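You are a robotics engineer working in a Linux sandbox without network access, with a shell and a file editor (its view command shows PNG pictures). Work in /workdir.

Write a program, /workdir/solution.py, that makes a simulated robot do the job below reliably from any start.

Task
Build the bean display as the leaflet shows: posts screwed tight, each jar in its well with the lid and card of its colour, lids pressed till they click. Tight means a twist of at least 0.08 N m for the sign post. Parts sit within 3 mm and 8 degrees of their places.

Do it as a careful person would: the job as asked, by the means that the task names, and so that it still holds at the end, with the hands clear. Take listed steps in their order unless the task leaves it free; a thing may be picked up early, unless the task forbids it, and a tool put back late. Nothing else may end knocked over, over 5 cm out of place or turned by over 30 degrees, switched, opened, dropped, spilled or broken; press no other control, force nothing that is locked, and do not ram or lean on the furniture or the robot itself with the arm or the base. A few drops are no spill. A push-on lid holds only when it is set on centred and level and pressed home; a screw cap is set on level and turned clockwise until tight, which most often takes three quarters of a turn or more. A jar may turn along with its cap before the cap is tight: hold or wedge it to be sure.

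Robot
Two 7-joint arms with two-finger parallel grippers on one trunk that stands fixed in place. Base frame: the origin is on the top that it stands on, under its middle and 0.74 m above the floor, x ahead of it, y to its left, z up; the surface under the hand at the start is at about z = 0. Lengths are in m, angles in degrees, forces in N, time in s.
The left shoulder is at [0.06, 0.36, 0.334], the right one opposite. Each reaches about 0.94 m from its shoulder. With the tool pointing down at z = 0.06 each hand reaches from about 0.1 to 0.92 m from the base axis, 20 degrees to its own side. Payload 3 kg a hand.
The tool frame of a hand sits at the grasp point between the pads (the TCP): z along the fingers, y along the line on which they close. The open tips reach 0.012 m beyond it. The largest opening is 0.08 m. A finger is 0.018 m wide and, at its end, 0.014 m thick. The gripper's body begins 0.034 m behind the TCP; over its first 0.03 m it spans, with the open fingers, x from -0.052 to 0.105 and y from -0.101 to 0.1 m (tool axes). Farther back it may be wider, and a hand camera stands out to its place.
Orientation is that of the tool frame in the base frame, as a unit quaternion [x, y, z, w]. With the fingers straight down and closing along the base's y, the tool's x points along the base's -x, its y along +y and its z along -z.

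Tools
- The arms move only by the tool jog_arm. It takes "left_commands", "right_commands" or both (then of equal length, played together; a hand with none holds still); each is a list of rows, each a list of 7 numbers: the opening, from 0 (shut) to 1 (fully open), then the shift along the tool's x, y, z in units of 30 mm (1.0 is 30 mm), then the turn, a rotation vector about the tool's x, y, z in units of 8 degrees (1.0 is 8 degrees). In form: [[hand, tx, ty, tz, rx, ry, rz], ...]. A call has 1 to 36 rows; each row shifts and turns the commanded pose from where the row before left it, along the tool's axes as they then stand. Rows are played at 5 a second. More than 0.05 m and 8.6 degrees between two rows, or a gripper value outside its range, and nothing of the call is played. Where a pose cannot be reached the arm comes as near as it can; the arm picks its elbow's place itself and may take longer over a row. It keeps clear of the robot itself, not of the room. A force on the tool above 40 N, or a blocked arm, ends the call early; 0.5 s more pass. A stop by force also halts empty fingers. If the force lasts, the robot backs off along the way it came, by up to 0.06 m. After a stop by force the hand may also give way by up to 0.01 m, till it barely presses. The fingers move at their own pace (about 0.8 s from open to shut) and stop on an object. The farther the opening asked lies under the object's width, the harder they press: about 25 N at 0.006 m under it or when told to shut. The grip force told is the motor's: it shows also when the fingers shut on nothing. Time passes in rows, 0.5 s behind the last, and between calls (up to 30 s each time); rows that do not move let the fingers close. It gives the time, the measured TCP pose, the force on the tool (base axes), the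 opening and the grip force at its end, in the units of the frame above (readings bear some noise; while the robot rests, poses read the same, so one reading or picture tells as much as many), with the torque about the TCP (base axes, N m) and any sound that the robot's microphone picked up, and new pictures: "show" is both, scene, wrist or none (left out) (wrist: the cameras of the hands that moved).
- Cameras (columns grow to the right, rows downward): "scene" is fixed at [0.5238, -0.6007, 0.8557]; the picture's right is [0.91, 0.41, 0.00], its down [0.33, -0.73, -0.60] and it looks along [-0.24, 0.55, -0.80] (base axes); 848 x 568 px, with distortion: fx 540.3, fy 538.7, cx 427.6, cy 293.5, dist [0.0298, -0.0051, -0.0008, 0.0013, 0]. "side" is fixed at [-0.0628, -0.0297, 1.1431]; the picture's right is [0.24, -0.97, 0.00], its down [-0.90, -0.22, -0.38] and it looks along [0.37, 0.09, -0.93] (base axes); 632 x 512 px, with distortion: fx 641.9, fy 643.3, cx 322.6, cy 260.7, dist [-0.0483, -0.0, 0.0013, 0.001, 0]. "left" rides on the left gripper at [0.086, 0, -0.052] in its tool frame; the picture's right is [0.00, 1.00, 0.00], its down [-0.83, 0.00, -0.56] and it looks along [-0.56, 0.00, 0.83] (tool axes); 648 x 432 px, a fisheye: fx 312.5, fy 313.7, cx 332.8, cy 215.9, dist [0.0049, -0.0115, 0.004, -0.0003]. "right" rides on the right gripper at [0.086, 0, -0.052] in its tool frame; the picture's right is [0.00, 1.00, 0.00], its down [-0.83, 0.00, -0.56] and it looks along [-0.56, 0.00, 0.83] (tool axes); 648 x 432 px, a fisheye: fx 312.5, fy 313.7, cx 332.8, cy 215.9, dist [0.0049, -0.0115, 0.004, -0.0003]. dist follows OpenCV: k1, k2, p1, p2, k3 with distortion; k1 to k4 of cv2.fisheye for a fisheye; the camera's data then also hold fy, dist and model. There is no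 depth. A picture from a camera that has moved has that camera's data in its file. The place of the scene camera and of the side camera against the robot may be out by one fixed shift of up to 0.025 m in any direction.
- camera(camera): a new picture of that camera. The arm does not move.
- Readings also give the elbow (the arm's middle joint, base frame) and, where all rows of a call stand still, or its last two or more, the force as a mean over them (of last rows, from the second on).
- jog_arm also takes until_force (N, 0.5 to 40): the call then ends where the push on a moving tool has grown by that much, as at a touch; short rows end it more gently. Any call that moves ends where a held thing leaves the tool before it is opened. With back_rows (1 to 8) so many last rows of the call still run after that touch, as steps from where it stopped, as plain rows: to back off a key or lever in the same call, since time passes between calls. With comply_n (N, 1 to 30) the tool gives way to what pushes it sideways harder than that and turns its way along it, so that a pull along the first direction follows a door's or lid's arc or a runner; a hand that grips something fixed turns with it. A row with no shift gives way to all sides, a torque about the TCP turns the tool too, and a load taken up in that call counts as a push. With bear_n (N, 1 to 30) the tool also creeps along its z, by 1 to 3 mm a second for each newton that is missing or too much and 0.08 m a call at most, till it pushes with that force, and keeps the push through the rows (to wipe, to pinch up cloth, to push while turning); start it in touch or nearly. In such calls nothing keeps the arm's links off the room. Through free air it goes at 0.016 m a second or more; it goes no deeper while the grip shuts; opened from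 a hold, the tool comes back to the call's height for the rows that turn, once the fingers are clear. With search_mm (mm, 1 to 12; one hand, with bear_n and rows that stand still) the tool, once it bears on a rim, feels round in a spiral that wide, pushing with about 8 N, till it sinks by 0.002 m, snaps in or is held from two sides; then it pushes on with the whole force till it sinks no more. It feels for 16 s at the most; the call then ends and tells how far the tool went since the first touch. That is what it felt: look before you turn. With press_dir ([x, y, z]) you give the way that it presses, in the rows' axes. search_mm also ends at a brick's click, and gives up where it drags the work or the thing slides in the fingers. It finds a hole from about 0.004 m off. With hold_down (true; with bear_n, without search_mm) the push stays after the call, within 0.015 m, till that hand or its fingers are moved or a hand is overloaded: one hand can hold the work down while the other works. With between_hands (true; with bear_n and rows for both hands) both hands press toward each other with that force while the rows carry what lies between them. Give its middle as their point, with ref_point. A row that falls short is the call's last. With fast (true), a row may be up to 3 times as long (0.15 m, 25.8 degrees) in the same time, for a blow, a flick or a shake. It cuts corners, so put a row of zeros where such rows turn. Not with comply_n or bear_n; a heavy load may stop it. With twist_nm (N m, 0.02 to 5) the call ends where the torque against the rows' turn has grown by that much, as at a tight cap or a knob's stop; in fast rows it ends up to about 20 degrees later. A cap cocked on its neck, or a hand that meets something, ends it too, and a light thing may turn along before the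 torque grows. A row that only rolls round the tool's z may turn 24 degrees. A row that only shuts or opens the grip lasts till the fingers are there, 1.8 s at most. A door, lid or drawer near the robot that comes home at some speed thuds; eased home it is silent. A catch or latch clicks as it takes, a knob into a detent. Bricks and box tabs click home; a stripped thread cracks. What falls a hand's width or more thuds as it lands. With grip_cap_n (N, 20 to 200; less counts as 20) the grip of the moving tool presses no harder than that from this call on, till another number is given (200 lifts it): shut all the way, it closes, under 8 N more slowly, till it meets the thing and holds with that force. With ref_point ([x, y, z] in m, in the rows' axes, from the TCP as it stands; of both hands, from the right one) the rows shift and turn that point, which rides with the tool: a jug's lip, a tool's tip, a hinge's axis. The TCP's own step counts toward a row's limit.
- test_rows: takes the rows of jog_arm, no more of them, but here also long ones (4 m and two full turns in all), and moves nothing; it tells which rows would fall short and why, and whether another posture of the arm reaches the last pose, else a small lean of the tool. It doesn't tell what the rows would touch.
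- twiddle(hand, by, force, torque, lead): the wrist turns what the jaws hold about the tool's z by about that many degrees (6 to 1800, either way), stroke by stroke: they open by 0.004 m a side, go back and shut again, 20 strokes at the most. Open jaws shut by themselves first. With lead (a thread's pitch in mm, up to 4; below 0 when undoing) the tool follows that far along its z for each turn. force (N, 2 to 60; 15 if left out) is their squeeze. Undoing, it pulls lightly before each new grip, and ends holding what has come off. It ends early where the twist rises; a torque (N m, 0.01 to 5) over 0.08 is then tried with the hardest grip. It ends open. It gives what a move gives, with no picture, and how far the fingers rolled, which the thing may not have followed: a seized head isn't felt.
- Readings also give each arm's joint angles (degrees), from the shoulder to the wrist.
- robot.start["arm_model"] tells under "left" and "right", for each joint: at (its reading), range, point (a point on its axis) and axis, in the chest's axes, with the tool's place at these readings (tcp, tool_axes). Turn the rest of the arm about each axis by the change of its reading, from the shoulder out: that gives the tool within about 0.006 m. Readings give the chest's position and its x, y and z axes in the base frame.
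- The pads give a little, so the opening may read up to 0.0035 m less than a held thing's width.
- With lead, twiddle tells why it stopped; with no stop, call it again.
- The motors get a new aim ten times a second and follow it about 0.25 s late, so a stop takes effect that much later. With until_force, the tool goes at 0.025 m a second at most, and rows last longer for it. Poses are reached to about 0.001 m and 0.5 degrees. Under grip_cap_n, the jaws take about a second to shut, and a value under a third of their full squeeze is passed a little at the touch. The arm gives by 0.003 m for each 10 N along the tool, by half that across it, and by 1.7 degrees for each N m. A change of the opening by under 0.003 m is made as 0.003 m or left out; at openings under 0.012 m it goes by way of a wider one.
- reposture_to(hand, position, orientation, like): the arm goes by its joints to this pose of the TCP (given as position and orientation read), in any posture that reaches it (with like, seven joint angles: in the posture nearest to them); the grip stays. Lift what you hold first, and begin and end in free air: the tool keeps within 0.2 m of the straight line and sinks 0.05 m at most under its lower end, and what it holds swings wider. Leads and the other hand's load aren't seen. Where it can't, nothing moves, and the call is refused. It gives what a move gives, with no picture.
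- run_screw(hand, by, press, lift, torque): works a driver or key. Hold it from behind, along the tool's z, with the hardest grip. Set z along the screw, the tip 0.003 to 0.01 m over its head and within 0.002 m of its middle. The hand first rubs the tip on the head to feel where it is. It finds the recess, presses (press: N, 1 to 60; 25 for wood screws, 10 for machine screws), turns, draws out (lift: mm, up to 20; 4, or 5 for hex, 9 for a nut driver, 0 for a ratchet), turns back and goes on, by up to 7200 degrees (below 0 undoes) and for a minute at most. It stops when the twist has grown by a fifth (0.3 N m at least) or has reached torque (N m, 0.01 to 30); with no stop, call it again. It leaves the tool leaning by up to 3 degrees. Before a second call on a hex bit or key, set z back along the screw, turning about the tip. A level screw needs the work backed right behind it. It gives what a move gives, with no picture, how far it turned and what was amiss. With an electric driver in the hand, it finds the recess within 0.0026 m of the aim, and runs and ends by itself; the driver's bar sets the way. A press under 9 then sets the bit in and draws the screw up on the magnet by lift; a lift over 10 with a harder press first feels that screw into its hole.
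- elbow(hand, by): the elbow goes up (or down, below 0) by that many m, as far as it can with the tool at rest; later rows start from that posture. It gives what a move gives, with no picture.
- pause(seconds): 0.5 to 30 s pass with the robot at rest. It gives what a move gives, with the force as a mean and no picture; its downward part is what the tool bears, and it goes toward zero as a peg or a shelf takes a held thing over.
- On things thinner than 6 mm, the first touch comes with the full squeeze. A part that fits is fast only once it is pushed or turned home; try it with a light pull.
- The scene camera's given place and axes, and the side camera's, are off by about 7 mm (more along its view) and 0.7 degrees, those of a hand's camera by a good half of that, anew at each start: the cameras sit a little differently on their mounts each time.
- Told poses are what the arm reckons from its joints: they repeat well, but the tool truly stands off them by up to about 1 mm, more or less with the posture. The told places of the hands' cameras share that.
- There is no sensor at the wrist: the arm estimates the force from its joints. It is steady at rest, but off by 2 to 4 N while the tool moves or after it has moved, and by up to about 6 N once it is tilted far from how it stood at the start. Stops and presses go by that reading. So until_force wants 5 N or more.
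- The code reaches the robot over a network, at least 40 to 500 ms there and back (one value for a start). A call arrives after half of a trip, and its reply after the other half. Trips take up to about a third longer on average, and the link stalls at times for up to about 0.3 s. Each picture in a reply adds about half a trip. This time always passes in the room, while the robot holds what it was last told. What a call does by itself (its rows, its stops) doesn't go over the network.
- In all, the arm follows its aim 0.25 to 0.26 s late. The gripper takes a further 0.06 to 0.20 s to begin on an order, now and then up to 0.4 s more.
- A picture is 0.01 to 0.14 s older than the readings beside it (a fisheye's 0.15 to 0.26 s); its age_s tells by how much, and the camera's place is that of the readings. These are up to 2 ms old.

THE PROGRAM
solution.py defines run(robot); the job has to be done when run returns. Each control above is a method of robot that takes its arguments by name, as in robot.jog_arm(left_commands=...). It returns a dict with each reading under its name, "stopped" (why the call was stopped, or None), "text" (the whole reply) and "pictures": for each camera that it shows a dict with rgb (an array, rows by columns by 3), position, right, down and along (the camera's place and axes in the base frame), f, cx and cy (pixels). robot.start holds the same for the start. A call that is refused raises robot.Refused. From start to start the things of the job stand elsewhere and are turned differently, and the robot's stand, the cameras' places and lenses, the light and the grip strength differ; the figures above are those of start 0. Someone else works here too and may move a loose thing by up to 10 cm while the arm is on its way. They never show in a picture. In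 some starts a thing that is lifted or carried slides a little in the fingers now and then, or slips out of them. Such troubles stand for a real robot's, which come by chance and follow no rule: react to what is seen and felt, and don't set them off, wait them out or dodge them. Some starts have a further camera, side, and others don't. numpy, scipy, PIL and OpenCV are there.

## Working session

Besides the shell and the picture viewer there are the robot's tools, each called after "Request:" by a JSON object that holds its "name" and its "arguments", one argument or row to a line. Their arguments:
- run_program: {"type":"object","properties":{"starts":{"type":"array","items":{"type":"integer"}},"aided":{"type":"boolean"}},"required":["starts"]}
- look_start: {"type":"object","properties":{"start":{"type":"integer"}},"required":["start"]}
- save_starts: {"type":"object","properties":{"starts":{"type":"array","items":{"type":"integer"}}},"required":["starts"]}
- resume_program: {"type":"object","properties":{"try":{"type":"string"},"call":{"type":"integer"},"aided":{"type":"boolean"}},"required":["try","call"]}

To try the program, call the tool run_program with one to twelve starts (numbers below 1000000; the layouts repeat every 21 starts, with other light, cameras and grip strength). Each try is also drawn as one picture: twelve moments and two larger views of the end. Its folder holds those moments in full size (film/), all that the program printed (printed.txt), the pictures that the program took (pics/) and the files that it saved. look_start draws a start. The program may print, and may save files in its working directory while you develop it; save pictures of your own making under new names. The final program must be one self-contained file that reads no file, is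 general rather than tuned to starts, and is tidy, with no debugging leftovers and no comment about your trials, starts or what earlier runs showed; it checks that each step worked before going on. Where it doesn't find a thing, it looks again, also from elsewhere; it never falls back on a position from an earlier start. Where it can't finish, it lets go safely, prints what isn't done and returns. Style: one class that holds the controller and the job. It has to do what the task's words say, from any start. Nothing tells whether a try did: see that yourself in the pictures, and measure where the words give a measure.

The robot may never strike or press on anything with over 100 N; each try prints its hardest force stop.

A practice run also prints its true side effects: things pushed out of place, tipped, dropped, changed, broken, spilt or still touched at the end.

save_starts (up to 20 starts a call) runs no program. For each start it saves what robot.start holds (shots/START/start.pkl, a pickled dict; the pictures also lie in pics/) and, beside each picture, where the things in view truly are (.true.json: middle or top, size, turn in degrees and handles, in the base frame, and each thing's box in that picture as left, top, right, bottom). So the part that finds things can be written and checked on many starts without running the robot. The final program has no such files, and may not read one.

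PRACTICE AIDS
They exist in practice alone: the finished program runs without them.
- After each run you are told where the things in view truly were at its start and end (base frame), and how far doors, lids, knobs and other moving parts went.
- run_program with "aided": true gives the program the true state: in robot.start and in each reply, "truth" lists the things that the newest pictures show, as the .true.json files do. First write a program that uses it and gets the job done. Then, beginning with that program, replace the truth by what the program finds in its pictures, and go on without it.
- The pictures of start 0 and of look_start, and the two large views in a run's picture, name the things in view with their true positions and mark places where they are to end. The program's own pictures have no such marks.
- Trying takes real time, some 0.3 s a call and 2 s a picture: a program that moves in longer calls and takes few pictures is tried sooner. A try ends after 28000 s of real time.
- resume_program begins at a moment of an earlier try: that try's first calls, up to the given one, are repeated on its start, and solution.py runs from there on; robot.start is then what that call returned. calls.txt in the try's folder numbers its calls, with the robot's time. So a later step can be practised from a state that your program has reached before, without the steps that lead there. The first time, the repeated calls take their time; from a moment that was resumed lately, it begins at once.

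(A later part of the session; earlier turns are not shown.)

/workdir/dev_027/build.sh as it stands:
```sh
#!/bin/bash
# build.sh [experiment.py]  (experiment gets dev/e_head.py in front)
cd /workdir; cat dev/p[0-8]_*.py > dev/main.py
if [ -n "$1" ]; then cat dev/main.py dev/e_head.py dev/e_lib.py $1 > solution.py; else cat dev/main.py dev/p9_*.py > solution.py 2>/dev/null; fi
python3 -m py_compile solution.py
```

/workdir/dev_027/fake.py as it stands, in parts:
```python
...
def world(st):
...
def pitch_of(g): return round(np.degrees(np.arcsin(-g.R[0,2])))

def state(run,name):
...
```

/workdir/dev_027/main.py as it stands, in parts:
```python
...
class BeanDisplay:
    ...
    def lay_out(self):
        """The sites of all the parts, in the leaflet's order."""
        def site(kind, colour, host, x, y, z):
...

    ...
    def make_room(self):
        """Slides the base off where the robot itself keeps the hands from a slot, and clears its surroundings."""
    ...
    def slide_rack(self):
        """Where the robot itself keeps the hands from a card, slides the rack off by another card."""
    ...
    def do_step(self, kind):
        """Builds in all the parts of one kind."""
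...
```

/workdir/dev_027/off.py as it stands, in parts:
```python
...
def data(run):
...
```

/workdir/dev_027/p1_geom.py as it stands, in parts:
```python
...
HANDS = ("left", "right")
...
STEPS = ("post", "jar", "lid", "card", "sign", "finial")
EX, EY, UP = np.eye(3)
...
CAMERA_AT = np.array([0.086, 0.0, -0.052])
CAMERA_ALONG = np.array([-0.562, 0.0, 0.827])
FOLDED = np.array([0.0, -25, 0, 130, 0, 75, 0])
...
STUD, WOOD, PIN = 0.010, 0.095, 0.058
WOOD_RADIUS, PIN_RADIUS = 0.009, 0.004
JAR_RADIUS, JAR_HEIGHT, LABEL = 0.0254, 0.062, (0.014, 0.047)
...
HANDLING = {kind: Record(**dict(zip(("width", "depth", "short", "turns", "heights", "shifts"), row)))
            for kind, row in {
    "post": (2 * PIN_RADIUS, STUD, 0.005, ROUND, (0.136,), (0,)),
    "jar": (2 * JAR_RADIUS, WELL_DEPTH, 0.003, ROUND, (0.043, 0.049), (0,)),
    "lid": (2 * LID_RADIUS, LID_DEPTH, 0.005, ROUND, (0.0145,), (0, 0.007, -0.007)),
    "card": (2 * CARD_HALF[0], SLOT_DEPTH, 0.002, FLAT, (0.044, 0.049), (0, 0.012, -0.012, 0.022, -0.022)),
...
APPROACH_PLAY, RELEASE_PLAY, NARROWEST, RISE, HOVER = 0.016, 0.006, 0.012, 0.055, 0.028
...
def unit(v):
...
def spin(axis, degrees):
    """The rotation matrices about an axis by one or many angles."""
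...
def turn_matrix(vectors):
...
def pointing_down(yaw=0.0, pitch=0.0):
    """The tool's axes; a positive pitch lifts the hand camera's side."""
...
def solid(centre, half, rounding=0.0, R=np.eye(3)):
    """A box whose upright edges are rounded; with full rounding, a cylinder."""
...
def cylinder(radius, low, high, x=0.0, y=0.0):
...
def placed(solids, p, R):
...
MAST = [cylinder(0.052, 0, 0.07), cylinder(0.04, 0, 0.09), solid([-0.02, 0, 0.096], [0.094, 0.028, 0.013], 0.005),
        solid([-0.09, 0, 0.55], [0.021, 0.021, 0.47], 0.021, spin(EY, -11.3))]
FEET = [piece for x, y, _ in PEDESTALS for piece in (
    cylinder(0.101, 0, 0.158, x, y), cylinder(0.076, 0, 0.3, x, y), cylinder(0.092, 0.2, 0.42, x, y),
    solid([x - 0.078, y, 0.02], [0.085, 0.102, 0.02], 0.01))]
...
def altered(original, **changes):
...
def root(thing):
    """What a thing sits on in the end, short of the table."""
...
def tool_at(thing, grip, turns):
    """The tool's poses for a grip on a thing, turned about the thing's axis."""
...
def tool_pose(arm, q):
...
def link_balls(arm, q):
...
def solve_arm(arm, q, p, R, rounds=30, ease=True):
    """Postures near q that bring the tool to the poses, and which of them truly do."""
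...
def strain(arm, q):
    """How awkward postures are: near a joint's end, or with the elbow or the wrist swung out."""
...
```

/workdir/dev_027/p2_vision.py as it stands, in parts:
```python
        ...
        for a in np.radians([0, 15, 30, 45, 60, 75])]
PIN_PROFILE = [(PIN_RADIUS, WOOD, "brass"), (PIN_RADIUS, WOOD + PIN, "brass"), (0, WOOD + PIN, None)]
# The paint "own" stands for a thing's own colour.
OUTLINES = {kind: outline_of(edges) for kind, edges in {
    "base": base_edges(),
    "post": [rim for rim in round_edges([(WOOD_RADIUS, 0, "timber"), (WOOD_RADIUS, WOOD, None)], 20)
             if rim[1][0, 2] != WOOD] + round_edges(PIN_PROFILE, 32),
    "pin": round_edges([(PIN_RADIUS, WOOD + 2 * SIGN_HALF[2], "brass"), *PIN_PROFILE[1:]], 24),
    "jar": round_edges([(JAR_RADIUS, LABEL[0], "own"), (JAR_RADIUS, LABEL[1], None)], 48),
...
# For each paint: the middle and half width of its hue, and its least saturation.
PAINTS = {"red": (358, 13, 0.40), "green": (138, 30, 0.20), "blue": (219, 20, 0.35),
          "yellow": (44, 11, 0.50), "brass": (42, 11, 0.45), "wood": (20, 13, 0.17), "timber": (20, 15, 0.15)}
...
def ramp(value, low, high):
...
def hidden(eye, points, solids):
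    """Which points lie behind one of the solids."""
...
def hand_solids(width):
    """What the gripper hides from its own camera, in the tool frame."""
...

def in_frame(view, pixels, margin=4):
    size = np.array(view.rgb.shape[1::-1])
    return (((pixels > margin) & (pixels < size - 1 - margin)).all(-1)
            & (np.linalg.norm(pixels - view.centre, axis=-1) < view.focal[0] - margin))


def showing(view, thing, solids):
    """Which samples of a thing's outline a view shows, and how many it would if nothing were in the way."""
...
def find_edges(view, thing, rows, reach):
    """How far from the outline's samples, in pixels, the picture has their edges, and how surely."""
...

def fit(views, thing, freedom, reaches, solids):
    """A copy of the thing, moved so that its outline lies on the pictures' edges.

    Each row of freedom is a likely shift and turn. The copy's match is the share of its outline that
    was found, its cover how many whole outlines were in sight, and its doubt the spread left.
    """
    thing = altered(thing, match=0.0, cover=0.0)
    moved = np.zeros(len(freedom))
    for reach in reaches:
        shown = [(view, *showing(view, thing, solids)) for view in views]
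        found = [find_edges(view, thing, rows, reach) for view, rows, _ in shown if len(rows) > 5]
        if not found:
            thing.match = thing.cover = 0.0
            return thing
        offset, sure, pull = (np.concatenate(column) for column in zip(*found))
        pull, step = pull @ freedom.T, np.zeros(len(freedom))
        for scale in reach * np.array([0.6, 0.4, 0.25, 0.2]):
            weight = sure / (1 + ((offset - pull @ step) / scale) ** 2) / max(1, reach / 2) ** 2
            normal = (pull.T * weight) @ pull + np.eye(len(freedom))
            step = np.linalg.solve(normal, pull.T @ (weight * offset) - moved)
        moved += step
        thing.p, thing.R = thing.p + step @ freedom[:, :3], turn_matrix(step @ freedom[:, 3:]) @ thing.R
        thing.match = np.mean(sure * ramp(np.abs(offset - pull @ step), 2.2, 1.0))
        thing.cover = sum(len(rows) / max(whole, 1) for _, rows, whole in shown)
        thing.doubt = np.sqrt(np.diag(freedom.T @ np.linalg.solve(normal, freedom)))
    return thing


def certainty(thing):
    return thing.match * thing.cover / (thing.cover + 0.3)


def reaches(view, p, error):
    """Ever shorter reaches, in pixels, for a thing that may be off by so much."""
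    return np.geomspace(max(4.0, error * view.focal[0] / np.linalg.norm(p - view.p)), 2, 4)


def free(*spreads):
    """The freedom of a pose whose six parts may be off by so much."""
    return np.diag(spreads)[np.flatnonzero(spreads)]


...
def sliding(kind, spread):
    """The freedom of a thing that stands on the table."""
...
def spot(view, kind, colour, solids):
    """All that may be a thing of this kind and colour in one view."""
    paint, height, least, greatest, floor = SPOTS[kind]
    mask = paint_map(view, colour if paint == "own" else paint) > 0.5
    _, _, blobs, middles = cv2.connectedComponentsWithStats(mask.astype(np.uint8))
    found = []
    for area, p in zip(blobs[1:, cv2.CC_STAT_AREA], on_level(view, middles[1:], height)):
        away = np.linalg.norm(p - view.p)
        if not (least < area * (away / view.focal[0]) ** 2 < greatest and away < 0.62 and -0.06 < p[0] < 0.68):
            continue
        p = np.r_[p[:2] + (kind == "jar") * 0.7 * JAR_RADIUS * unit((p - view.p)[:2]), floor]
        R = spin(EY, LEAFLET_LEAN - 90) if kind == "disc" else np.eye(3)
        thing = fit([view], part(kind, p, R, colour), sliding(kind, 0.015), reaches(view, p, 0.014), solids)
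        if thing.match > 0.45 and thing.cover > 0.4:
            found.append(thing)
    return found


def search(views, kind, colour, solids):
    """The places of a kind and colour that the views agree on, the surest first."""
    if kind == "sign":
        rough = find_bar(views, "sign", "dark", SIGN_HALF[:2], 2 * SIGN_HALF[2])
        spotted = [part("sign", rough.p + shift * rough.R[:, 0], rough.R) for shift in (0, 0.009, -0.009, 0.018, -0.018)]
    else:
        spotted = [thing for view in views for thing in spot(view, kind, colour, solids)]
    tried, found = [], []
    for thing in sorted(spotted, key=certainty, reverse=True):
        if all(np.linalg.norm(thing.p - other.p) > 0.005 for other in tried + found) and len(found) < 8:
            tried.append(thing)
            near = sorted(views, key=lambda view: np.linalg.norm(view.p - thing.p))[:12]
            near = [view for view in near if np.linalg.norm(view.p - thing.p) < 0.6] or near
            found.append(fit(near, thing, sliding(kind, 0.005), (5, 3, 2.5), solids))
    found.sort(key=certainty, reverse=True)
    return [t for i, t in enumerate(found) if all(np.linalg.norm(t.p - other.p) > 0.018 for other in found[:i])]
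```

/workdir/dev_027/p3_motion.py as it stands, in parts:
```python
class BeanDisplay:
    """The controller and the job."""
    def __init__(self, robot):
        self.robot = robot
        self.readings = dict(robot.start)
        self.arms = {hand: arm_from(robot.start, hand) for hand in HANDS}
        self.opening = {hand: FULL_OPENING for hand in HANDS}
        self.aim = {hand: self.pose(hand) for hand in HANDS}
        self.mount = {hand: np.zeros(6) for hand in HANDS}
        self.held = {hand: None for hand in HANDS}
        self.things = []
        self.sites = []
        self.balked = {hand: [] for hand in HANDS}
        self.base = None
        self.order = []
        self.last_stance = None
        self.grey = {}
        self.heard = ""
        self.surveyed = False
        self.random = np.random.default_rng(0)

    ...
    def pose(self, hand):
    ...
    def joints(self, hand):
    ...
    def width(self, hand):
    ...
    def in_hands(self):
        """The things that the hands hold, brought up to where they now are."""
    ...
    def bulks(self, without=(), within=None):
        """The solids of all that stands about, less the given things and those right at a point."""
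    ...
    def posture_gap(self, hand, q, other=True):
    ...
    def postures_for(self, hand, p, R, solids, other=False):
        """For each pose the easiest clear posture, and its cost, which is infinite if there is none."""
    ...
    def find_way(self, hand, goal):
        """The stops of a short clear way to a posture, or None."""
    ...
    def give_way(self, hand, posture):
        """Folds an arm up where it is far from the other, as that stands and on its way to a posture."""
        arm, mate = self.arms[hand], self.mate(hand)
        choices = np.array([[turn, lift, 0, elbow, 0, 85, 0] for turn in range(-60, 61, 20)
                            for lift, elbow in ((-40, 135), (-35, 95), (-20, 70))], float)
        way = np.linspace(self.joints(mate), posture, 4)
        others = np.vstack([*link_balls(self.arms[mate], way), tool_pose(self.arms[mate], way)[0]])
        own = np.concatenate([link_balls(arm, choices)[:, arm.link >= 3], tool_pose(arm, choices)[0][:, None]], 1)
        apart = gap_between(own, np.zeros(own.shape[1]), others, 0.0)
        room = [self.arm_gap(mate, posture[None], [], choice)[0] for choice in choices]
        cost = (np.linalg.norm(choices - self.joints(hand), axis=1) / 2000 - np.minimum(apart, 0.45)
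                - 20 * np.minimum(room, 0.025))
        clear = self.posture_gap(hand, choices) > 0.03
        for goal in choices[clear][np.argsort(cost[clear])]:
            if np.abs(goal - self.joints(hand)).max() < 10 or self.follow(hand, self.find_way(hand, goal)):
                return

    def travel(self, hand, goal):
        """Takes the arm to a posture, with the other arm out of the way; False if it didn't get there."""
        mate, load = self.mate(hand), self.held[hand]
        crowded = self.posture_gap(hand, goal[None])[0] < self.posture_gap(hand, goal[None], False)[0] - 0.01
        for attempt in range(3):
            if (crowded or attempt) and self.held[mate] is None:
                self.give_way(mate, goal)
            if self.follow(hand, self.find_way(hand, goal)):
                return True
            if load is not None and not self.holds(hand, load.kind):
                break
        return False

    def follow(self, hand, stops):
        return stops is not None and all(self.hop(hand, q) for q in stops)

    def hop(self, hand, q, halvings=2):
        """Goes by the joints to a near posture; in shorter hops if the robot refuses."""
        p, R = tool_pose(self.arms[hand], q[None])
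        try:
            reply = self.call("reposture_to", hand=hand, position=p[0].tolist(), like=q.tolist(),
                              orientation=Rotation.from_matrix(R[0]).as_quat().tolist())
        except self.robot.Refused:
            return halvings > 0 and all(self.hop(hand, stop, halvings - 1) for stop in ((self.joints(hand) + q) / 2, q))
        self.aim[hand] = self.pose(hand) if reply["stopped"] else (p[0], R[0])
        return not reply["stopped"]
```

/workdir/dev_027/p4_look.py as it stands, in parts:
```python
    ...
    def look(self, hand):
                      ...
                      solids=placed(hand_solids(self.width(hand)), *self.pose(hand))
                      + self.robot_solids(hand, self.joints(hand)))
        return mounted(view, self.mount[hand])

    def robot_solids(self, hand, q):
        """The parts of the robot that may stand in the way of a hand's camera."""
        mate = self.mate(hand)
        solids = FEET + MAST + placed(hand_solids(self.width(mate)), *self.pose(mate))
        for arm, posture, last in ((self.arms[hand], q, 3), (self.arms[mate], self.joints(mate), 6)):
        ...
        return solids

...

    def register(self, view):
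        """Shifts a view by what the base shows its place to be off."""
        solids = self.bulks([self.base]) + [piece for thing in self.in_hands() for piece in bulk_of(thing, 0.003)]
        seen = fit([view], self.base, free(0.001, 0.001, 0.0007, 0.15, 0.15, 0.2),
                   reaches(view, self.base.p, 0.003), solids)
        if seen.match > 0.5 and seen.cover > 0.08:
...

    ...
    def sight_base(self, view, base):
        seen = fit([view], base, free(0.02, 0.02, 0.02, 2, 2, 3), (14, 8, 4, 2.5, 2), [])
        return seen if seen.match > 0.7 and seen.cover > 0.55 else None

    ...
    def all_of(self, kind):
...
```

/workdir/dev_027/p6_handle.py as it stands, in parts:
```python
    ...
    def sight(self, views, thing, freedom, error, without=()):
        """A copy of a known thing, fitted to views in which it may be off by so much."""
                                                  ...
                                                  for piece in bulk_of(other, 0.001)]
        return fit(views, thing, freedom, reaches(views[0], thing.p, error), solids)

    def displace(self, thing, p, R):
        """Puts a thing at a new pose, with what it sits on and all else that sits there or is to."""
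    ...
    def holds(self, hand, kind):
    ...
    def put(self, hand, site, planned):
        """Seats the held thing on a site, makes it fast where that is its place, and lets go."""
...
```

```bash
cd /workdir/dev && cat > ed.py <<'E'
def sub(f, old, new, n=1):
    s=open('/workdir/dev/'+f).read()
    assert s.count(old)>=1, (f, old[:70])
    assert n!=1 or s.count(old)==1, (f,'multiple',old[:70])
    open('/workdir/dev/'+f,'w').write(s.replace(old,new))
def between(f, start, end, new):
    s=open('/workdir/dev/'+f).read()
    i=s.index(start); j=s.index(end,i+1) if end else len(s)
    open('/workdir/dev/'+f,'w').write(s[:i]+new+s[j:])
E
python3 - <<'E'
from ed import *
between('p2_vision.py','def fit(','def certainty','''def fit(views, thing, freedom, error, solids):
    """A copy of a thing that may be off by some error, moved so that its outline lies on the pictures' edges.

    Each row of freedom is a likely shift and turn. The copy's match is the share of its outline that
    was found, and its cover how many whole outlines were in sight.
    """
    thing = altered(thing)
    moved = np.zeros(len(freedom))
    widest = [max(4.0, error * view.focal[0] / np.linalg.norm(thing.p - view.p)) for view in views]
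    for reaches in np.geomspace(widest, 2, 4 + (max(widest) > 12)):
        shown = [(view, *showing(view, thing, solids)) for view in views]
        found = [(*find_edges(view, thing, rows, reach), np.full(len(rows), reach))
                 for (view, rows, _), reach in zip(shown, reaches) if len(rows) > 5]
        if not found:
            return altered(thing, match=0.0, cover=0.0)
        offset, sure, pull, reach = (np.concatenate(column) for column in zip(*found))
        pull, step = pull @ freedom.T, np.zeros(len(freedom))
        for share in (0.6, 0.4, 0.25, 0.2):
            weight = sure / (1 + ((offset - pull @ step) / share / reach) ** 2) / (reach / 2) ** 2
            step = np.linalg.solve((pull.T * weight) @ pull + np.eye(len(freedom)), pull.T @ (weight * offset) - moved)
        moved += step
        thing.p, thing.R = thing.p + step @ freedom[:, :3], turn_matrix(step @ freedom[:, 3:]) @ thing.R
        thing.match = np.mean(sure * ramp(np.abs(offset - pull @ step), 2.2, 1.0))
        thing.cover = sum(len(rows) / max(whole, 1) for _, rows, whole in shown)
    return thing


''')
between('p2_vision.py','def reaches(','def free(','')
sub('p2_vision.py','reaches(view, p, 0.014), solids)','0.014, solids)')
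sub('p2_vision.py','sliding(kind, 0.005), (5, 3, 2.5), solids)','sliding(kind, 0.005), 0.005, solids)')
sub('p2_vision.py','"green": (138, 30, 0.20)','"green": (125, 43, 0.20)')
sub('p2_vision.py','''PIN_PROFILE = [(PIN_RADIUS, WOOD, "brass"), (PIN_RADIUS, WOOD + PIN, "brass"), (0, WOOD + PIN, None)]''',
'''PIN_PROFILE = [(PIN_RADIUS, WOOD, "brass"), (PIN_RADIUS, WOOD + PIN - CHAMFER, "brass"),
               (PIN_RADIUS - CHAMFER, WOOD + PIN, "brass"), (0, WOOD + PIN, None)]''')
sub('p1_geom.py','WOOD_RADIUS, PIN_RADIUS = 0.009, 0.004','WOOD_RADIUS, PIN_RADIUS, CHAMFER = 0.009, 0.004, 0.0018')
sub('p2_vision.py','''def in_frame(''','''# What else of it the other hand's camera cannot see through.
HAND_FITTINGS = [solid([-0.042, 0, -0.061], [0.013, 0.018, 0.02]), solid([0.072, 0, -0.068], [0.04, 0.016, 0.025]),
                 cylinder(0.047, -0.17, -0.1)]


def in_frame(''')
sub('p4_look.py','''free(0.001, 0.001, 0.0007, 0.15, 0.15, 0.2),
                   reaches(view, self.base.p, 0.003), solids)''','''free(0.001, 0.001, 0.0007, 0.15, 0.15, 0.2), 0.003, solids)''')
sub('p4_look.py','(14, 8, 4, 2.5, 2), [])','0.016, [])')
sub('p4_look.py','placed(hand_solids(self.width(mate)), *self.pose(mate))','placed(hand_solids(self.width(mate)) + HAND_FITTINGS, *self.pose(mate))')
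between('p4_look.py','    def robot_solids','    def register','''    def arm_solids(self, hand, last):
        """An arm's links, up to some last one, as they stand in the way of a camera."""
        arm = self.arms[hand]
        return [solid(centre, [0.85 * radius] * 3, 0.85 * radius) for centre, radius, link
                in zip(link_balls(arm, self.joints(hand)[None])[0], arm.balls[:, 3], arm.link) if link <= last]

    def robot_solids(self, hand):
        """The rest of the robot, as it stands in the way of a hand's camera."""
        mate = self.mate(hand)
        return (FEET + MAST + self.arm_solids(mate, 6)
                + placed(hand_solids(self.width(mate)) + HAND_FITTINGS, *self.pose(mate)))

    def look_from(self, hand, eyes, R, penalty=0.0, beside=False):
        """The view from the best of some camera places, or None; beside the other arm, that one stays."""
        q, cost = self.postures_for(hand, eyes - R @ CAMERA_AT, R, self.solids(), beside)
        cost = np.where(cost < 1.6, cost + penalty + np.linalg.norm(q - self.joints(hand), axis=1) / 250, np.inf)
        order = np.argsort(cost)[:np.isfinite(cost).sum()]
        clear = (q[i] for i in order if self.posture_gap(hand, q[i:i + 1], beside)[0] > 0.015)
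        for posture in itertools.islice(clear, 4):
            if self.travel(hand, posture, beside):
                return self.look(hand)
        return None

    def look_at(self, hand, target, distance, unlike=(), pitches=(0, 17, 34)):
        """A view of a point, with the camera turned otherwise than in the given views; or None."""
        R = np.array([pointing_down(yaw, pitch) for yaw in range(0, 360, 30) for pitch in pitches])
        along = R @ CAMERA_ALONG
        eyes = target - distance * along
        penalty = np.where(hidden(target, eyes, FEET + MAST + self.bulks(within=target)), np.inf, 0.0)
        for view in unlike:
            penalty += 3 * np.exp(-((along - view.R[:, 2]) ** 2).sum(1) / 0.15
                                  - ((R[:, :, 1] - view.R[:, 0]) ** 2).sum(1) / 1.5)
        return self.look_from(hand, eyes, R, penalty, self.held[self.mate(hand)] is not None)

    def look_down(self, hand, x, y, z, pitch):
        return self.look_from(hand, np.array([[x, y, z]]), pointing_down(0, pitch)[None])

    def watch(self, hand, things):
        """A view by the other hand's camera of what is under a hand, across that hand's own view; or None."""
        mate = self.mate(hand)
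        if self.watcher == mate:
            return self.look(mate)
        points = np.vstack([OUTLINES[thing.kind].point @ thing.R.T + thing.p for thing in things])
        points = points[self.random.choice(len(points), 60)]
        solids = self.robot_solids(mate) + self.bulks(things)
        facing = np.array([pointing_down(yaw, pitch) for yaw in range(0, 360, 20) for pitch in (70, 85, 100)] * 3)
        distance, along = np.repeat([0.2, 0.28, 0.38], len(facing) // 3), facing @ CAMERA_ALONG
        eyes = points.mean(0) - distance[:, None] * along
        blind = np.array([hidden(eye, points, solids).mean() for eye in eyes])
        penalty = 8 * blind + 8 * distance - 3 * np.abs(along @ self.pose(hand)[1][:, 1])
        best, rolls = np.argsort(penalty)[:(blind < 0.7).sum()], spin(unit(CAMERA_ALONG), range(0, 360, 60))
        view = len(best) and self.look_from(mate, np.repeat(eyes[best], len(rolls), 0), np.concatenate(
            facing[best, None] @ rolls), np.repeat(penalty[best], len(rolls)), True)
        self.watcher = mate if view else None
        return view or None

''')
sub('p4_look.py','+ self.robot_solids(hand, self.joints(hand)))','+ self.robot_solids(hand) + self.arm_solids(hand, 3))')
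sub('p3_motion.py','        self.last_stance = None\n','        self.last_stance = None\n        self.watcher = None\n')
between('p3_motion.py','        clear = self.posture_gap(hand, choices) > 0.03','    def follow','''        clear = self.posture_gap(hand, choices) > 0.03
        return any(np.abs(goal - self.joints(hand)).max() < 10 or self.follow(hand, self.find_way(hand, goal))
                   for goal in choices[clear][np.argsort(cost[clear])][:3])

    def travel(self, hand, goal, beside=False):
        """Takes the arm to a posture, beside the other or with that out of the way; whether it got there."""
        mate, load = self.mate(hand), self.held[hand]
        far = np.abs(goal - self.joints(hand)).max() > 8
        for attempt in range(1 if beside else 3):
            if (far or attempt) and not beside and not self.give_way(mate, goal) and load is None:
                self.give_way(hand, self.joints(mate))
                self.give_way(mate, goal)
            if self.follow(hand, self.find_way(hand, goal)):
                return True
            if load is not None and not self.holds(hand, load.kind):
                break
        return False

''')
sub('p3_motion.py','''        p, R = tool_pose(self.arms[hand], q[None])
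        try:''','''        p, R = tool_pose(self.arms[hand], q[None])
        self.watcher = None if self.watcher == hand else self.watcher
        try:''')
sub('p3_motion.py','for turn in range(-60, 61, 20)','for turn in range(-80, 61, 20)')
sub('p6_handle.py','freedom, reaches(views[0], thing.p, error), solids)','freedom, error, solids)')
E
cat > watchtest.py <<'E'
from fake import *
def setq(b,h,q):
    p,R=tool_pose(b.arms[h],np.array(q,float)[None]);b.readings[h+'_joint angles']=list(q);b.readings[h+'_position']=p[0];b.readings[h+'_orientation']=Rotation.from_matrix(R[0]).as_quat();b.aim[h]=(p[0],R[0])
for st in sys.argv[1:]:
    if "_" in st: b=state(st,"survey");b.sites=[]
    else: b,T=world(int(st))
    b.watcher=None
    t0=time.time();out=[];b.lay_out()
    def hop(h,q,n=2):
        setq(b,h,q);b.hops+=1;b.watcher=None if b.watcher==h else b.watcher;return True
    b.hop=hop;b.hops=0
    def look(h):
        p,R=b.pose(h);return Record(p=p+R@CAMERA_AT,R=R,hand=h)
    b.look=look
    def carry_out(t,pl,tr):
        final=any(pl.site is s for s in b.sites);h=pl.hand;m=b.mate(h);how=HANDLING[t.kind]
        ok=BeanDisplay.travel(b,h,pl.above)
        t.grip=pl.grip;b.held[h]=t;b.readings[h+'_width']=how.width-.0004
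        ok2=BeanDisplay.travel(b,h,pl.put.above)
        if not(ok and ok2): out.append(f'TRAVELFAIL{ok}{ok2}')
        p,R=tool_at(pl.site,pl.grip,pl.put.turn)
        q=solve_arm(b.arms[h],pl.put.above[None],(p+(how.depth+HOVER)*UP)[None],R[None],12,False)[0][0];setq(b,h,q);b.in_hands()
        t1=time.time();v=b.watch(h,[t,pl.site]);dt=time.time()-t1
        s=f"{t.kind[:2]}{'' if final else '*'}:{h[0]}{-pitch_of(pl.grip)} c{pl.cost:.0f} s{strain(b.arms[h],pl.put.above):.1f} "
        if v:
            sol=b.robot_solids(m)+b.arm_solids(m,3)+b.bulks([t])+placed(hand_solids(.08),*b.pose(m))
            vis=[1-hidden(v.p,OUTLINES[t.kind].point@u.R.T+u.p,sol).mean() for u in (t,pl.site)]
            d=t.p-v.p;s+=f"[d{np.linalg.norm(d)*100:.0f} x{abs(unit(d)@R[:,1])*10:.0f} v{vis[0]*10:.0f}/{vis[1]*10:.0f}]"
        else: s+='[NONE]'
        out.append(s+(f' {dt:.0f}s' if dt>6 else ''))
        setq(b,h,pl.put.above);b.held[h]=None;b.readings[h+'_width']=.08
        t.p,t.R,t.host,t.parked=pl.site.p,pl.site.R,pl.site.host,not final;return True
    P={h:b.pose(h) for h in HANDS}
    def drag(h,host,shift):
        b.displace(host,host.p+shift,host.R);out.append(f'SLIDE {host.kind} {(shift*1000).round()[:2]}')
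    b.carry_out=carry_out;b.drag=drag
    for n in 'finish reach set_opening track_base descend rise refind_base'.split(): setattr(b,n,lambda *a,**k:True)
    for h in HANDS: setq(b,h,FOLDED)
    b.make_room()
    for k in STEPS:
        if k=='card': b.slide_rack()
        try: b.do_step(k)
        except RuntimeError as e: out.append('FAIL '+k+str([(t.p*1000).round()[:2] for t in b.all_of(k) if root(t) is not b.base]))
    print(st,b.base.p[:2],round(time.time()-t0),'s',b.hops,'hops',' | '.join(out),flush=True)
E
./build.sh e_all.py 2>&1; cd /workdir && dev/build.sh dev/e_all.py && cd dev && (OMP_NUM_THREADS=1 timeout 550 python3 watchtest.py 027_start36 027_start30 & OMP_NUM_THREADS=1 timeout 550 python3 watchtest.py 027_start26 027_start25; wait)
```

```text
cat: e_all.py: No such file or directory
027_start26 [ 0.25 -0.17] 106 s 197 hops po:l0 c1 s0.0 [d23 x5 v7/10] | po:l0 c1 s0.2 [d24 x8 v6/10] | ja:l0 c1 s0.0 [d28 x6 v7/10] | ja:l15 c1 s0.0 [d28 x2 v8/9] | ja:r0 c2 s0.0 [d28 x7 v7/10] | ja:l15 c4 s0.3 [d29 x4 v8/10] | li:l0 c4 s0.2 [d28 x8 v6/8] | li:l15 c5 s0.0 [d28 x8 v5/8] | li:r0 c5 s0.0 [d27 x5 v7/8] | li:l-15 c6 s0.0 [d28 x4 v7/8] | ca:l0 c6 s0.0 [d28 x9 v8/6] 9s | ca:r15 c7 s1.8 [d28 x5 v8/6] | ca:r30 c7 s1.2 [d28 x5 v7/6] 8s | ca:r42 c12 s1.9 [d28 x6 v7/6] | si:l0 c6 s0.0 [d19 x9 v7/7] | fi:l0 c2 s0.0 [d20 x4 v7/10] | fi:l0 c3 s0.2 [d20 x5 v7/10]
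027_start36 [0.25 0.13] 108 s 170 hops po:l0 c1 s0.0 [d24 x6 v6/9] | po:r-15 c4 s0.0 [d32 x8 v6/10] | ja:l15 c2 s0.0 [d29 x9 v5/10] | ja:r-15 c2 s0.0 [d29 x4 v8/10] | ja:l-30 c3 s0.0 [d38 x6 v5/10] | ja:l30 c4 s0.3 [d28 x9 v5/10] | li:r0 c4 s0.0 [d28 x7 v6/8] | li:r0 c4 s0.0 [d28 x7 v6/8] | li:l0 c4 s0.5 [d27 x8 v6/8] | li:r30 c6 s0.0 [d20 x9 v5/7] | ca:l15 c5 s0.0 [NONE] 12s | ca:l0 c4 s0.0 [d28 x4 v8/6] | ca:r15 c5 s0.3 [d28 x5 v8/6] | ca:r0 c5 s0.2 [d28 x7 v7/4] | si:l0 c6 s0.0 [d27 x9 v7/8] | fi:l0 c2 s0.0 [d20 x2 v8/10] | fi:l15 c4 s0.2 [d28 x4 v7/10]
027_start25 [ 0.26 -0.17] 109 s 196 hops po:l0 c1 s0.0 [d23 x5 v7/10] | po:l0 c1 s0.2 [d24 x8 v6/10] | ja:r0 c2 s0.0 [d28 x7 v6/10] | ja:l-15 c2 s0.0 [d29 x1 v9/10] | ja:r-15 c2 s0.0 [d28 x6 v7/10] | ja:r-30 c3 s0.0 [d38 x6 v5/10] | li:l0 c4 s0.0 [d27 x7 v6/8] | li:l0 c4 s0.2 [d28 x8 v6/8] | li:r30 c5 s0.0 [d38 x7 v3/8] | li:r30 c6 s0.4 [d20 x9 v4/7] | ca:r30 c6 s1.1 [d28 x9 v6/2] 11s | ca:r30 c7 s0.0 [NONE] 8s | ca:r30 c7 s1.3 [d28 x5 v8/6] | ca:r42 c12 s1.9 [d28 x5 v7/6] | si:l0 c5 s0.0 [d19 x9 v7/7] | fi:l0 c2 s0.0 [d28 x2 v8/10] | fi:r30 c4 s0.0 [d38 x6 v4/10]
027_start30 [ 0.21 -0.04] 128 s 179 hops SLIDE base [ 9. 31.] | po:r0 c1 s0.0 [d31 x7 v7/10] | po:l0 c1 s0.0 [d25 x7 v6/10] | ja:r15 c2 s0.0 [d29 x3 v8/10] | ja:r-15 c2 s0.1 [d28 x2 v9/10] | ja:r30 c4 s0.0 [d29 x9 v6/10] 7s | ja:r-30 c5 s1.8 [d28 x8 v6/10] | li:r0 c4 s0.0 [d28 x7 v6/8] | li:r15 c5 s0.0 [d28 x5 v7/8] | li:r30 c5 s0.1 [d38 x9 v4/7] 7s | li:r42 c6 s0.4 [d20 x7 v6/6] | SLIDE rack [31.  7.] | ca:l-15 c5 s0.0 [d28 x8 v8/6] | ca:l-15 c5 s0.0 [NONE] 11s | ca:l0 c7 s1.4 [NONE] 11s | FAIL card[array([ 306., -305.])] | si:l0 c5 s0.0 [d19 x9 v7/7] | fi:l0 c2 s0.0 [d20 x2 v8/10] | fi:r0 c3 s0.0 [d20 x5 v7/10]
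```

```bash
cd /workdir/runs && grep -h "REFUSED" 027_start26/log.txt | cut -c1-330 | head -4; for r in 027_start2[4-9] 027_start3? 027_start41 025_*; do echo $r $(grep -c REFUSED $r/log.txt) $(grep -c SHORT $r/log.txt) $(grep -c "TRAVEL FAILED" $r/log.txt); done; grep -h "==.*card" 025_start23/log.txt 025_start14/log.txt 027_start30/log.txt | cut -c1-170; grep -h REFUSED 027_start2[4579]/log.txt 027_start3?/log.txt 025*/log.txt | cut -c1-300 | head
```

```text
   [375] REFUSED reposture_to it found no way there; nothing moved right [119.55 -67.81 -81.49 169.37 -64.53 109.82  18.23] [ 0.21 -0.27  0.14] from [ 42.8 -20.1  -1.6  70.1  -1.4  85.    0.7] [ 75.9 -50.5 -51.5 154.1 -31.1 111.6  18.8]
   [376] REFUSED reposture_to it found no way there; nothing moved right [119.55 -67.81 -81.49 169.37 -64.53 109.82  18.23] [ 0.21 -0.27  0.14] from [ 42.8 -20.1  -1.6  70.1  -1.4  84.9   0.7] [ 99.3 -61.9 -67.8 161.5 -48.8 112.8  20.2]
   [377] REFUSED reposture_to it found no way there; nothing moved right [119.55 -67.81 -81.49 169.37 -64.53 109.82  18.23] [ 0.21 -0.27  0.14] from [ 42.8 -20.1  -1.6  70.1  -1.4  85.    0.7] [107.1 -59.3 -72.2 166.  -54.8 106.6  16.1]
   [378] REFUSED reposture_to it found no way there; nothing moved right [119.55 -67.81 -81.49 169.37 -64.53 109.82  18.23] [ 0.21 -0.27  0.14] from [ 42.8 -20.1  -1.6  70.1  -1.4  85.    0.7] [106.  -45.7 -48.5 155.4 -38.8 106.   -2.8]
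027_start24 0 8 0
027_start25 0 0 0
027_start26 396 3 44
027_start27 396 0 44
027_start28 396 1 44
027_start29 0 0 0
027_start30 0 0 56
027_start32 0 0 0
027_start36 0 2 0
027_start38 0 0 0
027_start39 0 2 0
027_start41 0 0 1
025_start14 3 2 11
025_start21 0 4 0
025_start22 0 1 15
025_start23 0 2 0
-- ckpt 311 == yellow card [ 332.4 -413.     5. ] -> [207.7 -38.5  14.1] right pitch -15 grip [ -0. -22.  44.] cost 6.9 t=975 cpu=54
-- ckpt 333 == yellow card [207.7 -38.5  14.1] -> [ 206.6 -289.5   14.1] left pitch -30 grip [ -0. -22.  49.] cost 10.4 t=1027 cpu=56
-- ckpt 362 == blue card [ 353.1 -490.5    5. ] -> [ 206.8 -207.3   14.1] right pitch 30 grip [ 0. 22. 44.] cost 6.2 t=1094 cpu=58
-- ckpt 389 == red card [ 299.2 -504.8    5. ] -> [206.8 -37.9  14.1] right pitch -15 grip [ -0. -22.  44.] cost 6.3 t=1157 cpu=60
-- ckpt 418 == green card [ 278.4 -427.4    5. ] -> [ 206.6 -123.6   14.1] right pitch 30 grip [ 0. 22. 44.] cost 6.6 t=1226 cpu=61
-- ckpt 384 == yellow card [ 311.7 -416.9    5. ] -> [208.7 -41.   13.8] right pitch -30 grip [ -0. -22.  49.] cost 7.4 t=1021 cpu=142
-- ckpt 406 == yellow card [208.7 -41.   13.8] -> [ 207.8 -292.5   13.8] left pitch -30 grip [ -0. -22.  49.] cost 12.4 t=1065 cpu=144
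-- ckpt 439 == blue card [ 315.9 -497.3    5. ] -> [ 207.9 -209.3   13.8] right pitch 30 grip [ 0. 22. 44.] cost 6.3 t=1138 cpu=147
-- ckpt 466 == red card [ 259.9 -500.2    5. ] -> [208.2 -41.1  13.8] right pitch 30 grip [ 0. 22. 44.] cost 7.4 t=1189 cpu=149
-- ckpt 494 == green card [ 255.4 -420.     5. ] -> [ 208.1 -125.6   13.8] right pitch 30 grip [ 0. 22. 44.] cost 8.1 t=1241 cpu=151
-- ckpt 305 == green card [ 275.1 -311.6    5. ] -> [ 158.1 -106.4   14. ] left pitch 0 grip [  0. -22.  49.] cost 5.0 t=794 cpu=61
-- ckpt 322 == green card [ 275.2 -311.9    5. ] -> [ 158.1 -106.4   14. ] left pitch 0 grip [ 0. 22. 44.] cost 7.0 t=865 cpu=138
-- ckpt 338 == green card [ 275.3 -310.9    5. ] -> [ 158.1 -106.4   14. ] left pitch -15 grip [-0. 22. 49.] cost 7.8 t=926 cpu=282
-- ckpt 355 == green card [ 272.8 -312.3    5. ] -> [ 157.7 -106.9   14. ] left pitch 15 grip [  0. -22.  49.] cost 20.4 t=993 cpu=319
-- ckpt 371 == green card [ 274.8 -311.1    5. ] -> [ 156.7 -106.8   14. ] left pitch 0 grip [  0. -22.  49.] cost 22.9 t=1057 cpu=358
-- ckpt 387 == green card [ 274.6 -312.2    5. ] -> [ 156.7 -106.8   14. ] left pitch -15 grip [-0. 22. 49.] cost 25.9 t=1119 cpu=439
-- ckpt 404 == green card [ 273.7 -311.4    5. ] -> [ 157.9 -107.2   14. ] left pitch 15 grip [  0. -22.  49.] cost 32.3 t=1186 cpu=477
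-- ckpt 424 == green card [ 274.7 -312.2    5. ] -> [ 156.6 -106.7   14. ] left pitch 0 grip [ 0. 22. 49.] cost 38.9 t=1258 cpu=517
-- ckpt 444 == green card [ 274.  -312.6    5. ] -> [ 156.6 -106.7   14. ] left pitch -15 grip [-0. 22. 49.] cost 44.1 t=1327 cpu=649
-- ckpt 465 == green card [ 272.5 -313.3    5. ] -> [ 157.6 -108.4   14. ] left pitch 0 grip [  0. -22.  49.] cost 52.1 t=1401 cpu=687
-- ckpt 481 == green card [ 270.7 -311.7    5. ] -> [ 157.6 -107.3   14. ] left pitch 15 grip [  0. -22.  49.] cost 56.2 t=1468 cpu=779
-- ckpt 500 == green card [ 271.7 -314.     5. ] -> [ 157.9 -106.9   14. ] left pitch -15 grip [-0. 22. 49.] cost 56.4 t=1536 cpu=814
-- ckpt 516 == green card [ 270.4 -311.4    5. ] -> [ 157.8 -106.9   14. ] left pitch 0 grip [  0. -22.  49.] cost 68.5 t=1599 cpu=852
-- ckpt 532 == green card [ 270.4 -311.     5. ] -> [ 157.9 -106.9   14. ] left pitch -15 grip [-0. 22. 49.] cost 74.5 t=1661 cpu=951
   [381] REFUSED reposture_to it found no way there; nothing moved right [119.   -66.59 -81.   169.36 -64.27 108.86  17.43] [ 0.21 -0.27  0.14] from [ 19.6 -20.    0.4  70.1  -0.1  84.9  -0.1] [ 92.2 -58.6 -63.  159.8 -42.9 111.8  20.6]
   [382] REFUSED reposture_to it found no way there; nothing moved right [119.   -66.59 -81.   169.36 -64.27 108.86  17.43] [ 0.21 -0.27  0.14] from [ 19.6 -20.    0.4  70.1  -0.1  84.9  -0.1] [103.1 -57.2 -69.5 165.1 -51.7 105.7  16. ]
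   [383] REFUSED reposture_to it found no way there; nothing moved right [119.   -66.59 -81.   169.36 -64.27 108.86  17.43] [ 0.21 -0.27  0.14] from [ 19.6 -19.9   0.4  70.1  -0.1  84.9  -0.1] [109.  -56.5 -72.8 167.9 -56.2 102.7  14.3]
   [384] REFUSED reposture_to it found no way there; nothing moved right [119.   -66.59 -81.   169.36 -64.27 108.86  17.43] [ 0.21 -0.27  0.14] from [ 19.6 -20.    0.4  70.1  -0.1  84.9  -0.1] [121.  -50.9 -61.8 155.1 -39.2 106.2  13. ]
   [385] REFUSED reposture_to it found no way there; nothing moved right [119.   -66.59 -81.   169.36 -64.27 108.86  17.43] [ 0.21 -0.27  0.14] from [ 19.6 -20.    0.4  70.1  -0.1  84.8  -0.1] [119.7 -57.5 -71.2 162.2 -51.2 106.6  14.9]
   [386] REFUSED reposture_to it found no way there; nothing moved right [119.   -66.59 -81.   169.36 -64.27 108.86  17.43] [ 0.21 -0.27  0.14] from [ 19.6 -20.    0.4  70.2  -0.1  84.8  -0.1] [117.4 -57.2 -74.1 166.3 -56.1 103.5  13.7]
   [387] REFUSED reposture_to it found no way there; nothing moved right [119.   -66.59 -81.   169.36 -64.27 108.86  17.43] [ 0.21 -0.27  0.14] from [ 19.6 -19.9   0.4  70.1  -0.1  84.9  -0.1] [110.6 -56.8 -64.6 157.3 -54.8 110.2  -0.5]
   [388] REFUSED reposture_to it found no way there; nothing moved right [119.   -66.59 -81.   169.36 -64.27 108.86  17.43] [ 0.21 -0.27  0.14] from [ 19.6 -20.    0.4  70.2  -0.1  84.8  -0.1] [112.4 -56.2 -70.7 164.  -57.9 104.7   5.8]
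   [389] REFUSED reposture_to it found no way there; nothing moved right [119.   -66.59 -81.   169.36 -64.27 108.86  17.43] [ 0.21 -0.27  0.14] from [ 19.6 -20.    0.4  70.1  -0.1  84.9  -0.1] [113.8 -55.8 -73.7 167.2 -59.2 101.9   9.3]
   [390] REFUSED reposture_to it found no way there; nothing moved right [119.   -66.59 -81.   169.36 -64.27 108.86  17.43] [ 0.21 -0.27  0.14] from [ 19.6 -19.9   0.4  70.1  -0.1  84.9  -0.1] [112.7 -51.7 -54.  154.7 -42.1 110.5   1. ]
```

```bash
cd /workdir/dev && python3 - <<'E'
import pickle,glob,numpy as np,sys
sys.path.insert(0,'.')
from main import *
np.set_printoptions(precision=0,suppress=True,linewidth=200)
Q=[]
for f in sorted(glob.glob('../runs/02[57]_*/data.pkl')):
    D=pickle.load(open(f,'rb'))
    for s in D['shots']:
        h=s['cam'];Q.append((f.split('/')[2],h,np.array(s['read'][h+'_joint angles']),np.array(s['read'][h+'_position'])))
q=np.array([x[2] for x in Q])
print(len(q),q.min(0),q.max(0));print(np.percentile(q,[1,99],axis=0))
seen=[]
for i in np.argsort(-q[:,3])[:60]:
    if all(np.abs(q[i]-u).max()>12 for u in seen): seen.append(q[i]);print(Q[i][0],Q[i][1],q[i],Q[i][3]*1000)
E
grep -h "SHORT" ../runs/027_start{24,26,36,39}/log.txt ../runs/025_*/log.txt| cut -c1-260 | head -24
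```

```text
1320 [-109.  -66.  -61.   46. -158.  -29. -206.] [161.  72.  93. 171. 156. 104. 107.]
[[ -52.  -47.  -28.   64.  -88.  -14. -193.]
 [  81.   59.   74.  170.   82.   87.  102.]]
025_start22 right [-82. -62.  93. 171.  75.  90. -23.] [ 240. -368.   82.]
027_start32 left [-17. -14. -22. 171. -18.  37.  -7.] [268. 523. 113.]
025_start21 left [161.  25. -61. 170. 108. -13.  -7.] [240. 156. 124.]
025_start21 left [ 70.  -9. -12. 170. -19.  33. -15.] [207. 134. 100.]
025_start14 right [-104.  -66.   82.  170.   75.   97.   -6.] [ 257. -442.  118.]
025_start23 right [-31. -43.  80. 170.  35.  58. -55.] [ 261. -285.  122.]
027_start26 left [-34. -51.  81. 170.  64.  65. -31.] [266. 243. 112.]
025_start14 right [ 48.   2.   6. 170. 124. -18. -26.] [ 258. -294.   99.]
025_start22 right [  7. -34.  67. 170.  36.  46. -54.] [ 209. -140.  134.]
027_start28 right [ 69. -17. -11. 170. -23.  56. -14.] [ 206. -188.  134.]
027_start36 left [ -74.  -55.   61.  170.   55.   61. -184.] [322. 484. 193.]
025_start23 right [ 26. -16.  52. 170.  71.  16. -79.] [205. -61. 134.]
027_start27 right [-27. -36.  82. 169.  52.  48. -43.] [ 260. -212.   98.]
027_start27 right [-89. -26.  63. 169.  61.  61.  14.] [ 296. -443.  118.]
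027_start28 right [ 36. -40.  28. 169.  23.  49. 102.] [ 213. -100.  224.]
027_start32 left [ -20.  -35.   40.  169.   33.   44. -191.] [361. 293. 193.]
027_start26 right [-38.   0. -11. 169.  -0.  11.  12.] [ 275. -602.   80.]
027_start24 right [-17.   2.  -2. 169.  10.  60.   2.] [ 189. -378.   82.]
027_start32 left [-109.  -61.   42.  169.   40.   64. -192.] [150. 634. 267.]
027_start32 left [ -17.  -40.   34.  169.   26.   64. -187.] [300. 294. 202.]
027_start26 right [ 12. -24.  66. 169.  79.  25.  94.] [207. -66. 134.]
027_start39 right [-18. -48.  80. 169.  53.  56. -68.] [ 262. -196.  126.]
027_start26 right [  -2.  -43.   37.  169.   31.   52. -143.] [ 321. -212.  224.]
025_start21 left [ 54. -14.  -6. 169. -19.  38. -26.] [258. 155. 126.]
027_start41 left [  5. -39.  72. 169.  60.  43. -69.] [207.  94. 139.]
027_start41 left [  54.  -18.   -7.  168.  -13.   43. -197.] [255. 158. 147.]
027_start28 right [ 13.  -9.  58. 168.  26.  18. -44.] [202. -65. 105.]
027_start24 left [ 14. -35.  40. 168.  33.  45.  54.] [269. 128. 196.]
025_start14 right [ -44.  -12.   17.  168.   40.   48. -155.] [ 313. -439.  123.]
027_start24 left [ 78. -33. -36. 168. -27.  44.   8.] [269. 128. 195.]
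027_start36 left [ 51.  -8.   3. 168.   0.  20.  84.] [258.  89. 119.]
027_start24 left [ 15. -34.  40. 168.  30.  45. -18.] [268. 127. 194.]
   [434] SHORT left by [0.1 0.1 3.3] [-0.17  0.09 -0.12] at [270.  127.8 175.7] q [  10.8  -28.8   40.2  167.5   39.5   44.3 -134. ] | []
   [436] SHORT left by [0.1 0.8 3.4] [-0.2  -0.27 -0.11] at [267.4 127.9 175.8] q [  11.6  -29.4   40.2  168.    39.9   44.1 -133.7] | []
   [438] SHORT left by [0.8 0.4 3. ] [ 0.05  0.15 -0.14] at [270.7 129.4 175.4] q [  10.9  -28.7   39.8  167.4   38.9   44.4 -133.7] | []
   [440] SHORT left by [0.6 0.4 3.3] [-0.25  0.08  0.35] at [269.5 127.1 175.7] q [  11.3  -28.6   39.8  167.5   39.3   44.1 -133.2] | []
   [442] SHORT left by [0.8 0.4 3. ] [-0.39 -0.44 -0.2 ] at [268.3 128.5 175.4] q [  12.   -29.1   39.5  168.    39.6   43.7 -133.8] | []
   [444] SHORT left by [0.1 0.2 3.1] [ 0.27  0.21 -0.16] at [271.  128.7 175.5] q [  11.3  -28.4   39.4  167.3   38.3   44.2 -133.3] | []
   [446] SHORT left by [0.7 0.5 3.1] [-0.03  0.01 -0.13] at [267.8 126.7 175.5] q [  12.1  -28.6   39.3  167.6   39.    44.  -133.1] | []
   [448] SHORT left by [ 0.2 -0.9  2.9] [ 0.22 -0.38  0.34] at [269.4 128.5 175.3] q [  12.   -28.7   39.4  167.8   38.5   43.6 -132.5] | []
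   [207] SHORT left by [ 0.   1.8 -2.5] [ 0.57 -0.08  0.  ] at [ 258.6 -294.8  142.5] q [  40.8   44.1   39.2   93.4  -32.8   54.6 -103.4] | []
   [208] SHORT left by [-0.1  1.7 -2.6] [ 0.57 -0.08  0.  ] at [ 258.5 -294.9  142.4] q [  40.9   44.1   39.2   93.4  -32.8   54.6 -103.4] | []
   [278] SHORT left by [ 0.  -0.6  3.6] [-0.08  0.21  0.06] at [ 257.7 -204.5   84.2] q [ 63.4  28.3   7.5 126.2  10.2  11.4 -30.4] | []
   [304] SHORT right by [-0.6  0.  -3.6] [-0.64  0.24  0.04] at [257.7 257.3 145.2] q [  66.2   26.8    4.9  125.9   -6.8   -4.  -178.4] | []
   [305] SHORT right by [-0.6 -0.1 -3.9] [-0.64  0.24  0.04] at [257.7 257.2 144.9] q [  66.2   26.8    4.9  125.9   -6.7   -4.  -178.4] | []
   [443] SHORT left by [ 0.3 -0.5  3.1] [-0.11  0.02  0.21] at [ 302.4 -235.3  190.8] q [ 63.9  20.8   3.6 117.1   9.2  28.5 -29.7] | []
   [444] SHORT left by [ 0.3 -0.6  3. ] [0.05 0.02 0.21] at [ 302.4 -235.4  190.7] q [ 63.9  20.8   3.6 117.    9.1  28.6 -29.5] | []
   [317] SHORT left by [-0.7  0.7 -5.4] [0.45 0.35 0.  ] at [ 257.4 -126.2  139.5] q [ 66.7  13.8   1.2 132.9  -1.5  33.   39. ] | []
   [336] SHORT left by [-0.4  1.2 -4. ] [0.34 0.12 0.41] at [259.  -41.7 140.7] q [ 63.3   3.6   0.3 147.8   0.5  28.1 -41.7] | []
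   [251] SHORT left by [-1.2  0.7 -3.2] [0.47 0.05 0.11] at [257.9 -97.9 137.9] q [  62.7   10.7    3.8  137.9   -1.4   31.4 -127.4] | []
   [252] SHORT left by [-1.2  0.6 -3.4] [0.47 0.05 0.11] at [257.9 -98.  137.7] q [  62.7   10.7    3.8  137.8   -1.4   31.4 -127.4] | []
   [253] SHORT left by [-1.2  0.6 -3.4] [0.47 0.05 0.11] at [257.9 -98.  137.7] q [  62.7   10.7    3.8  137.8   -1.4   31.4 -127.4] | []
   [317] SHORT left by [  0.3  -1.  -28.3] [0.05 0.13 0.02] at [240.3 154.6 160.6] q [162.6   3.5 -69.9 169.8 106.8 -33.2 -16.9] | ['left hand out of reach, approached as far as the arm can: row 8 (row 8: joint 1, 6 at its end (1 is at the shoulder); short by 
   [205] SHORT left by [ 0.5  1.8 -6.9] [-0.23 -0.    0.11] at [ 258.8 -245.5  134.9] q [ 71.3  29.4   0.8 108.2  -2.3  41.7  73.9] | []
   [238] SHORT left by [-1.   1.  -3.2] [0.27 0.31 0.  ] at [ 255.7 -123.9  141. ] q [ 67.1  13.3   0.9 133.1  -1.1  33.7  98.6] | []
   [239] SHORT left by [-1.   1.  -3.5] [0.38 0.34 0.  ] at [ 255.7 -123.9  140.7] q [ 67.1  13.4   0.9 133.1  -1.1  33.7  98.6] | []
```

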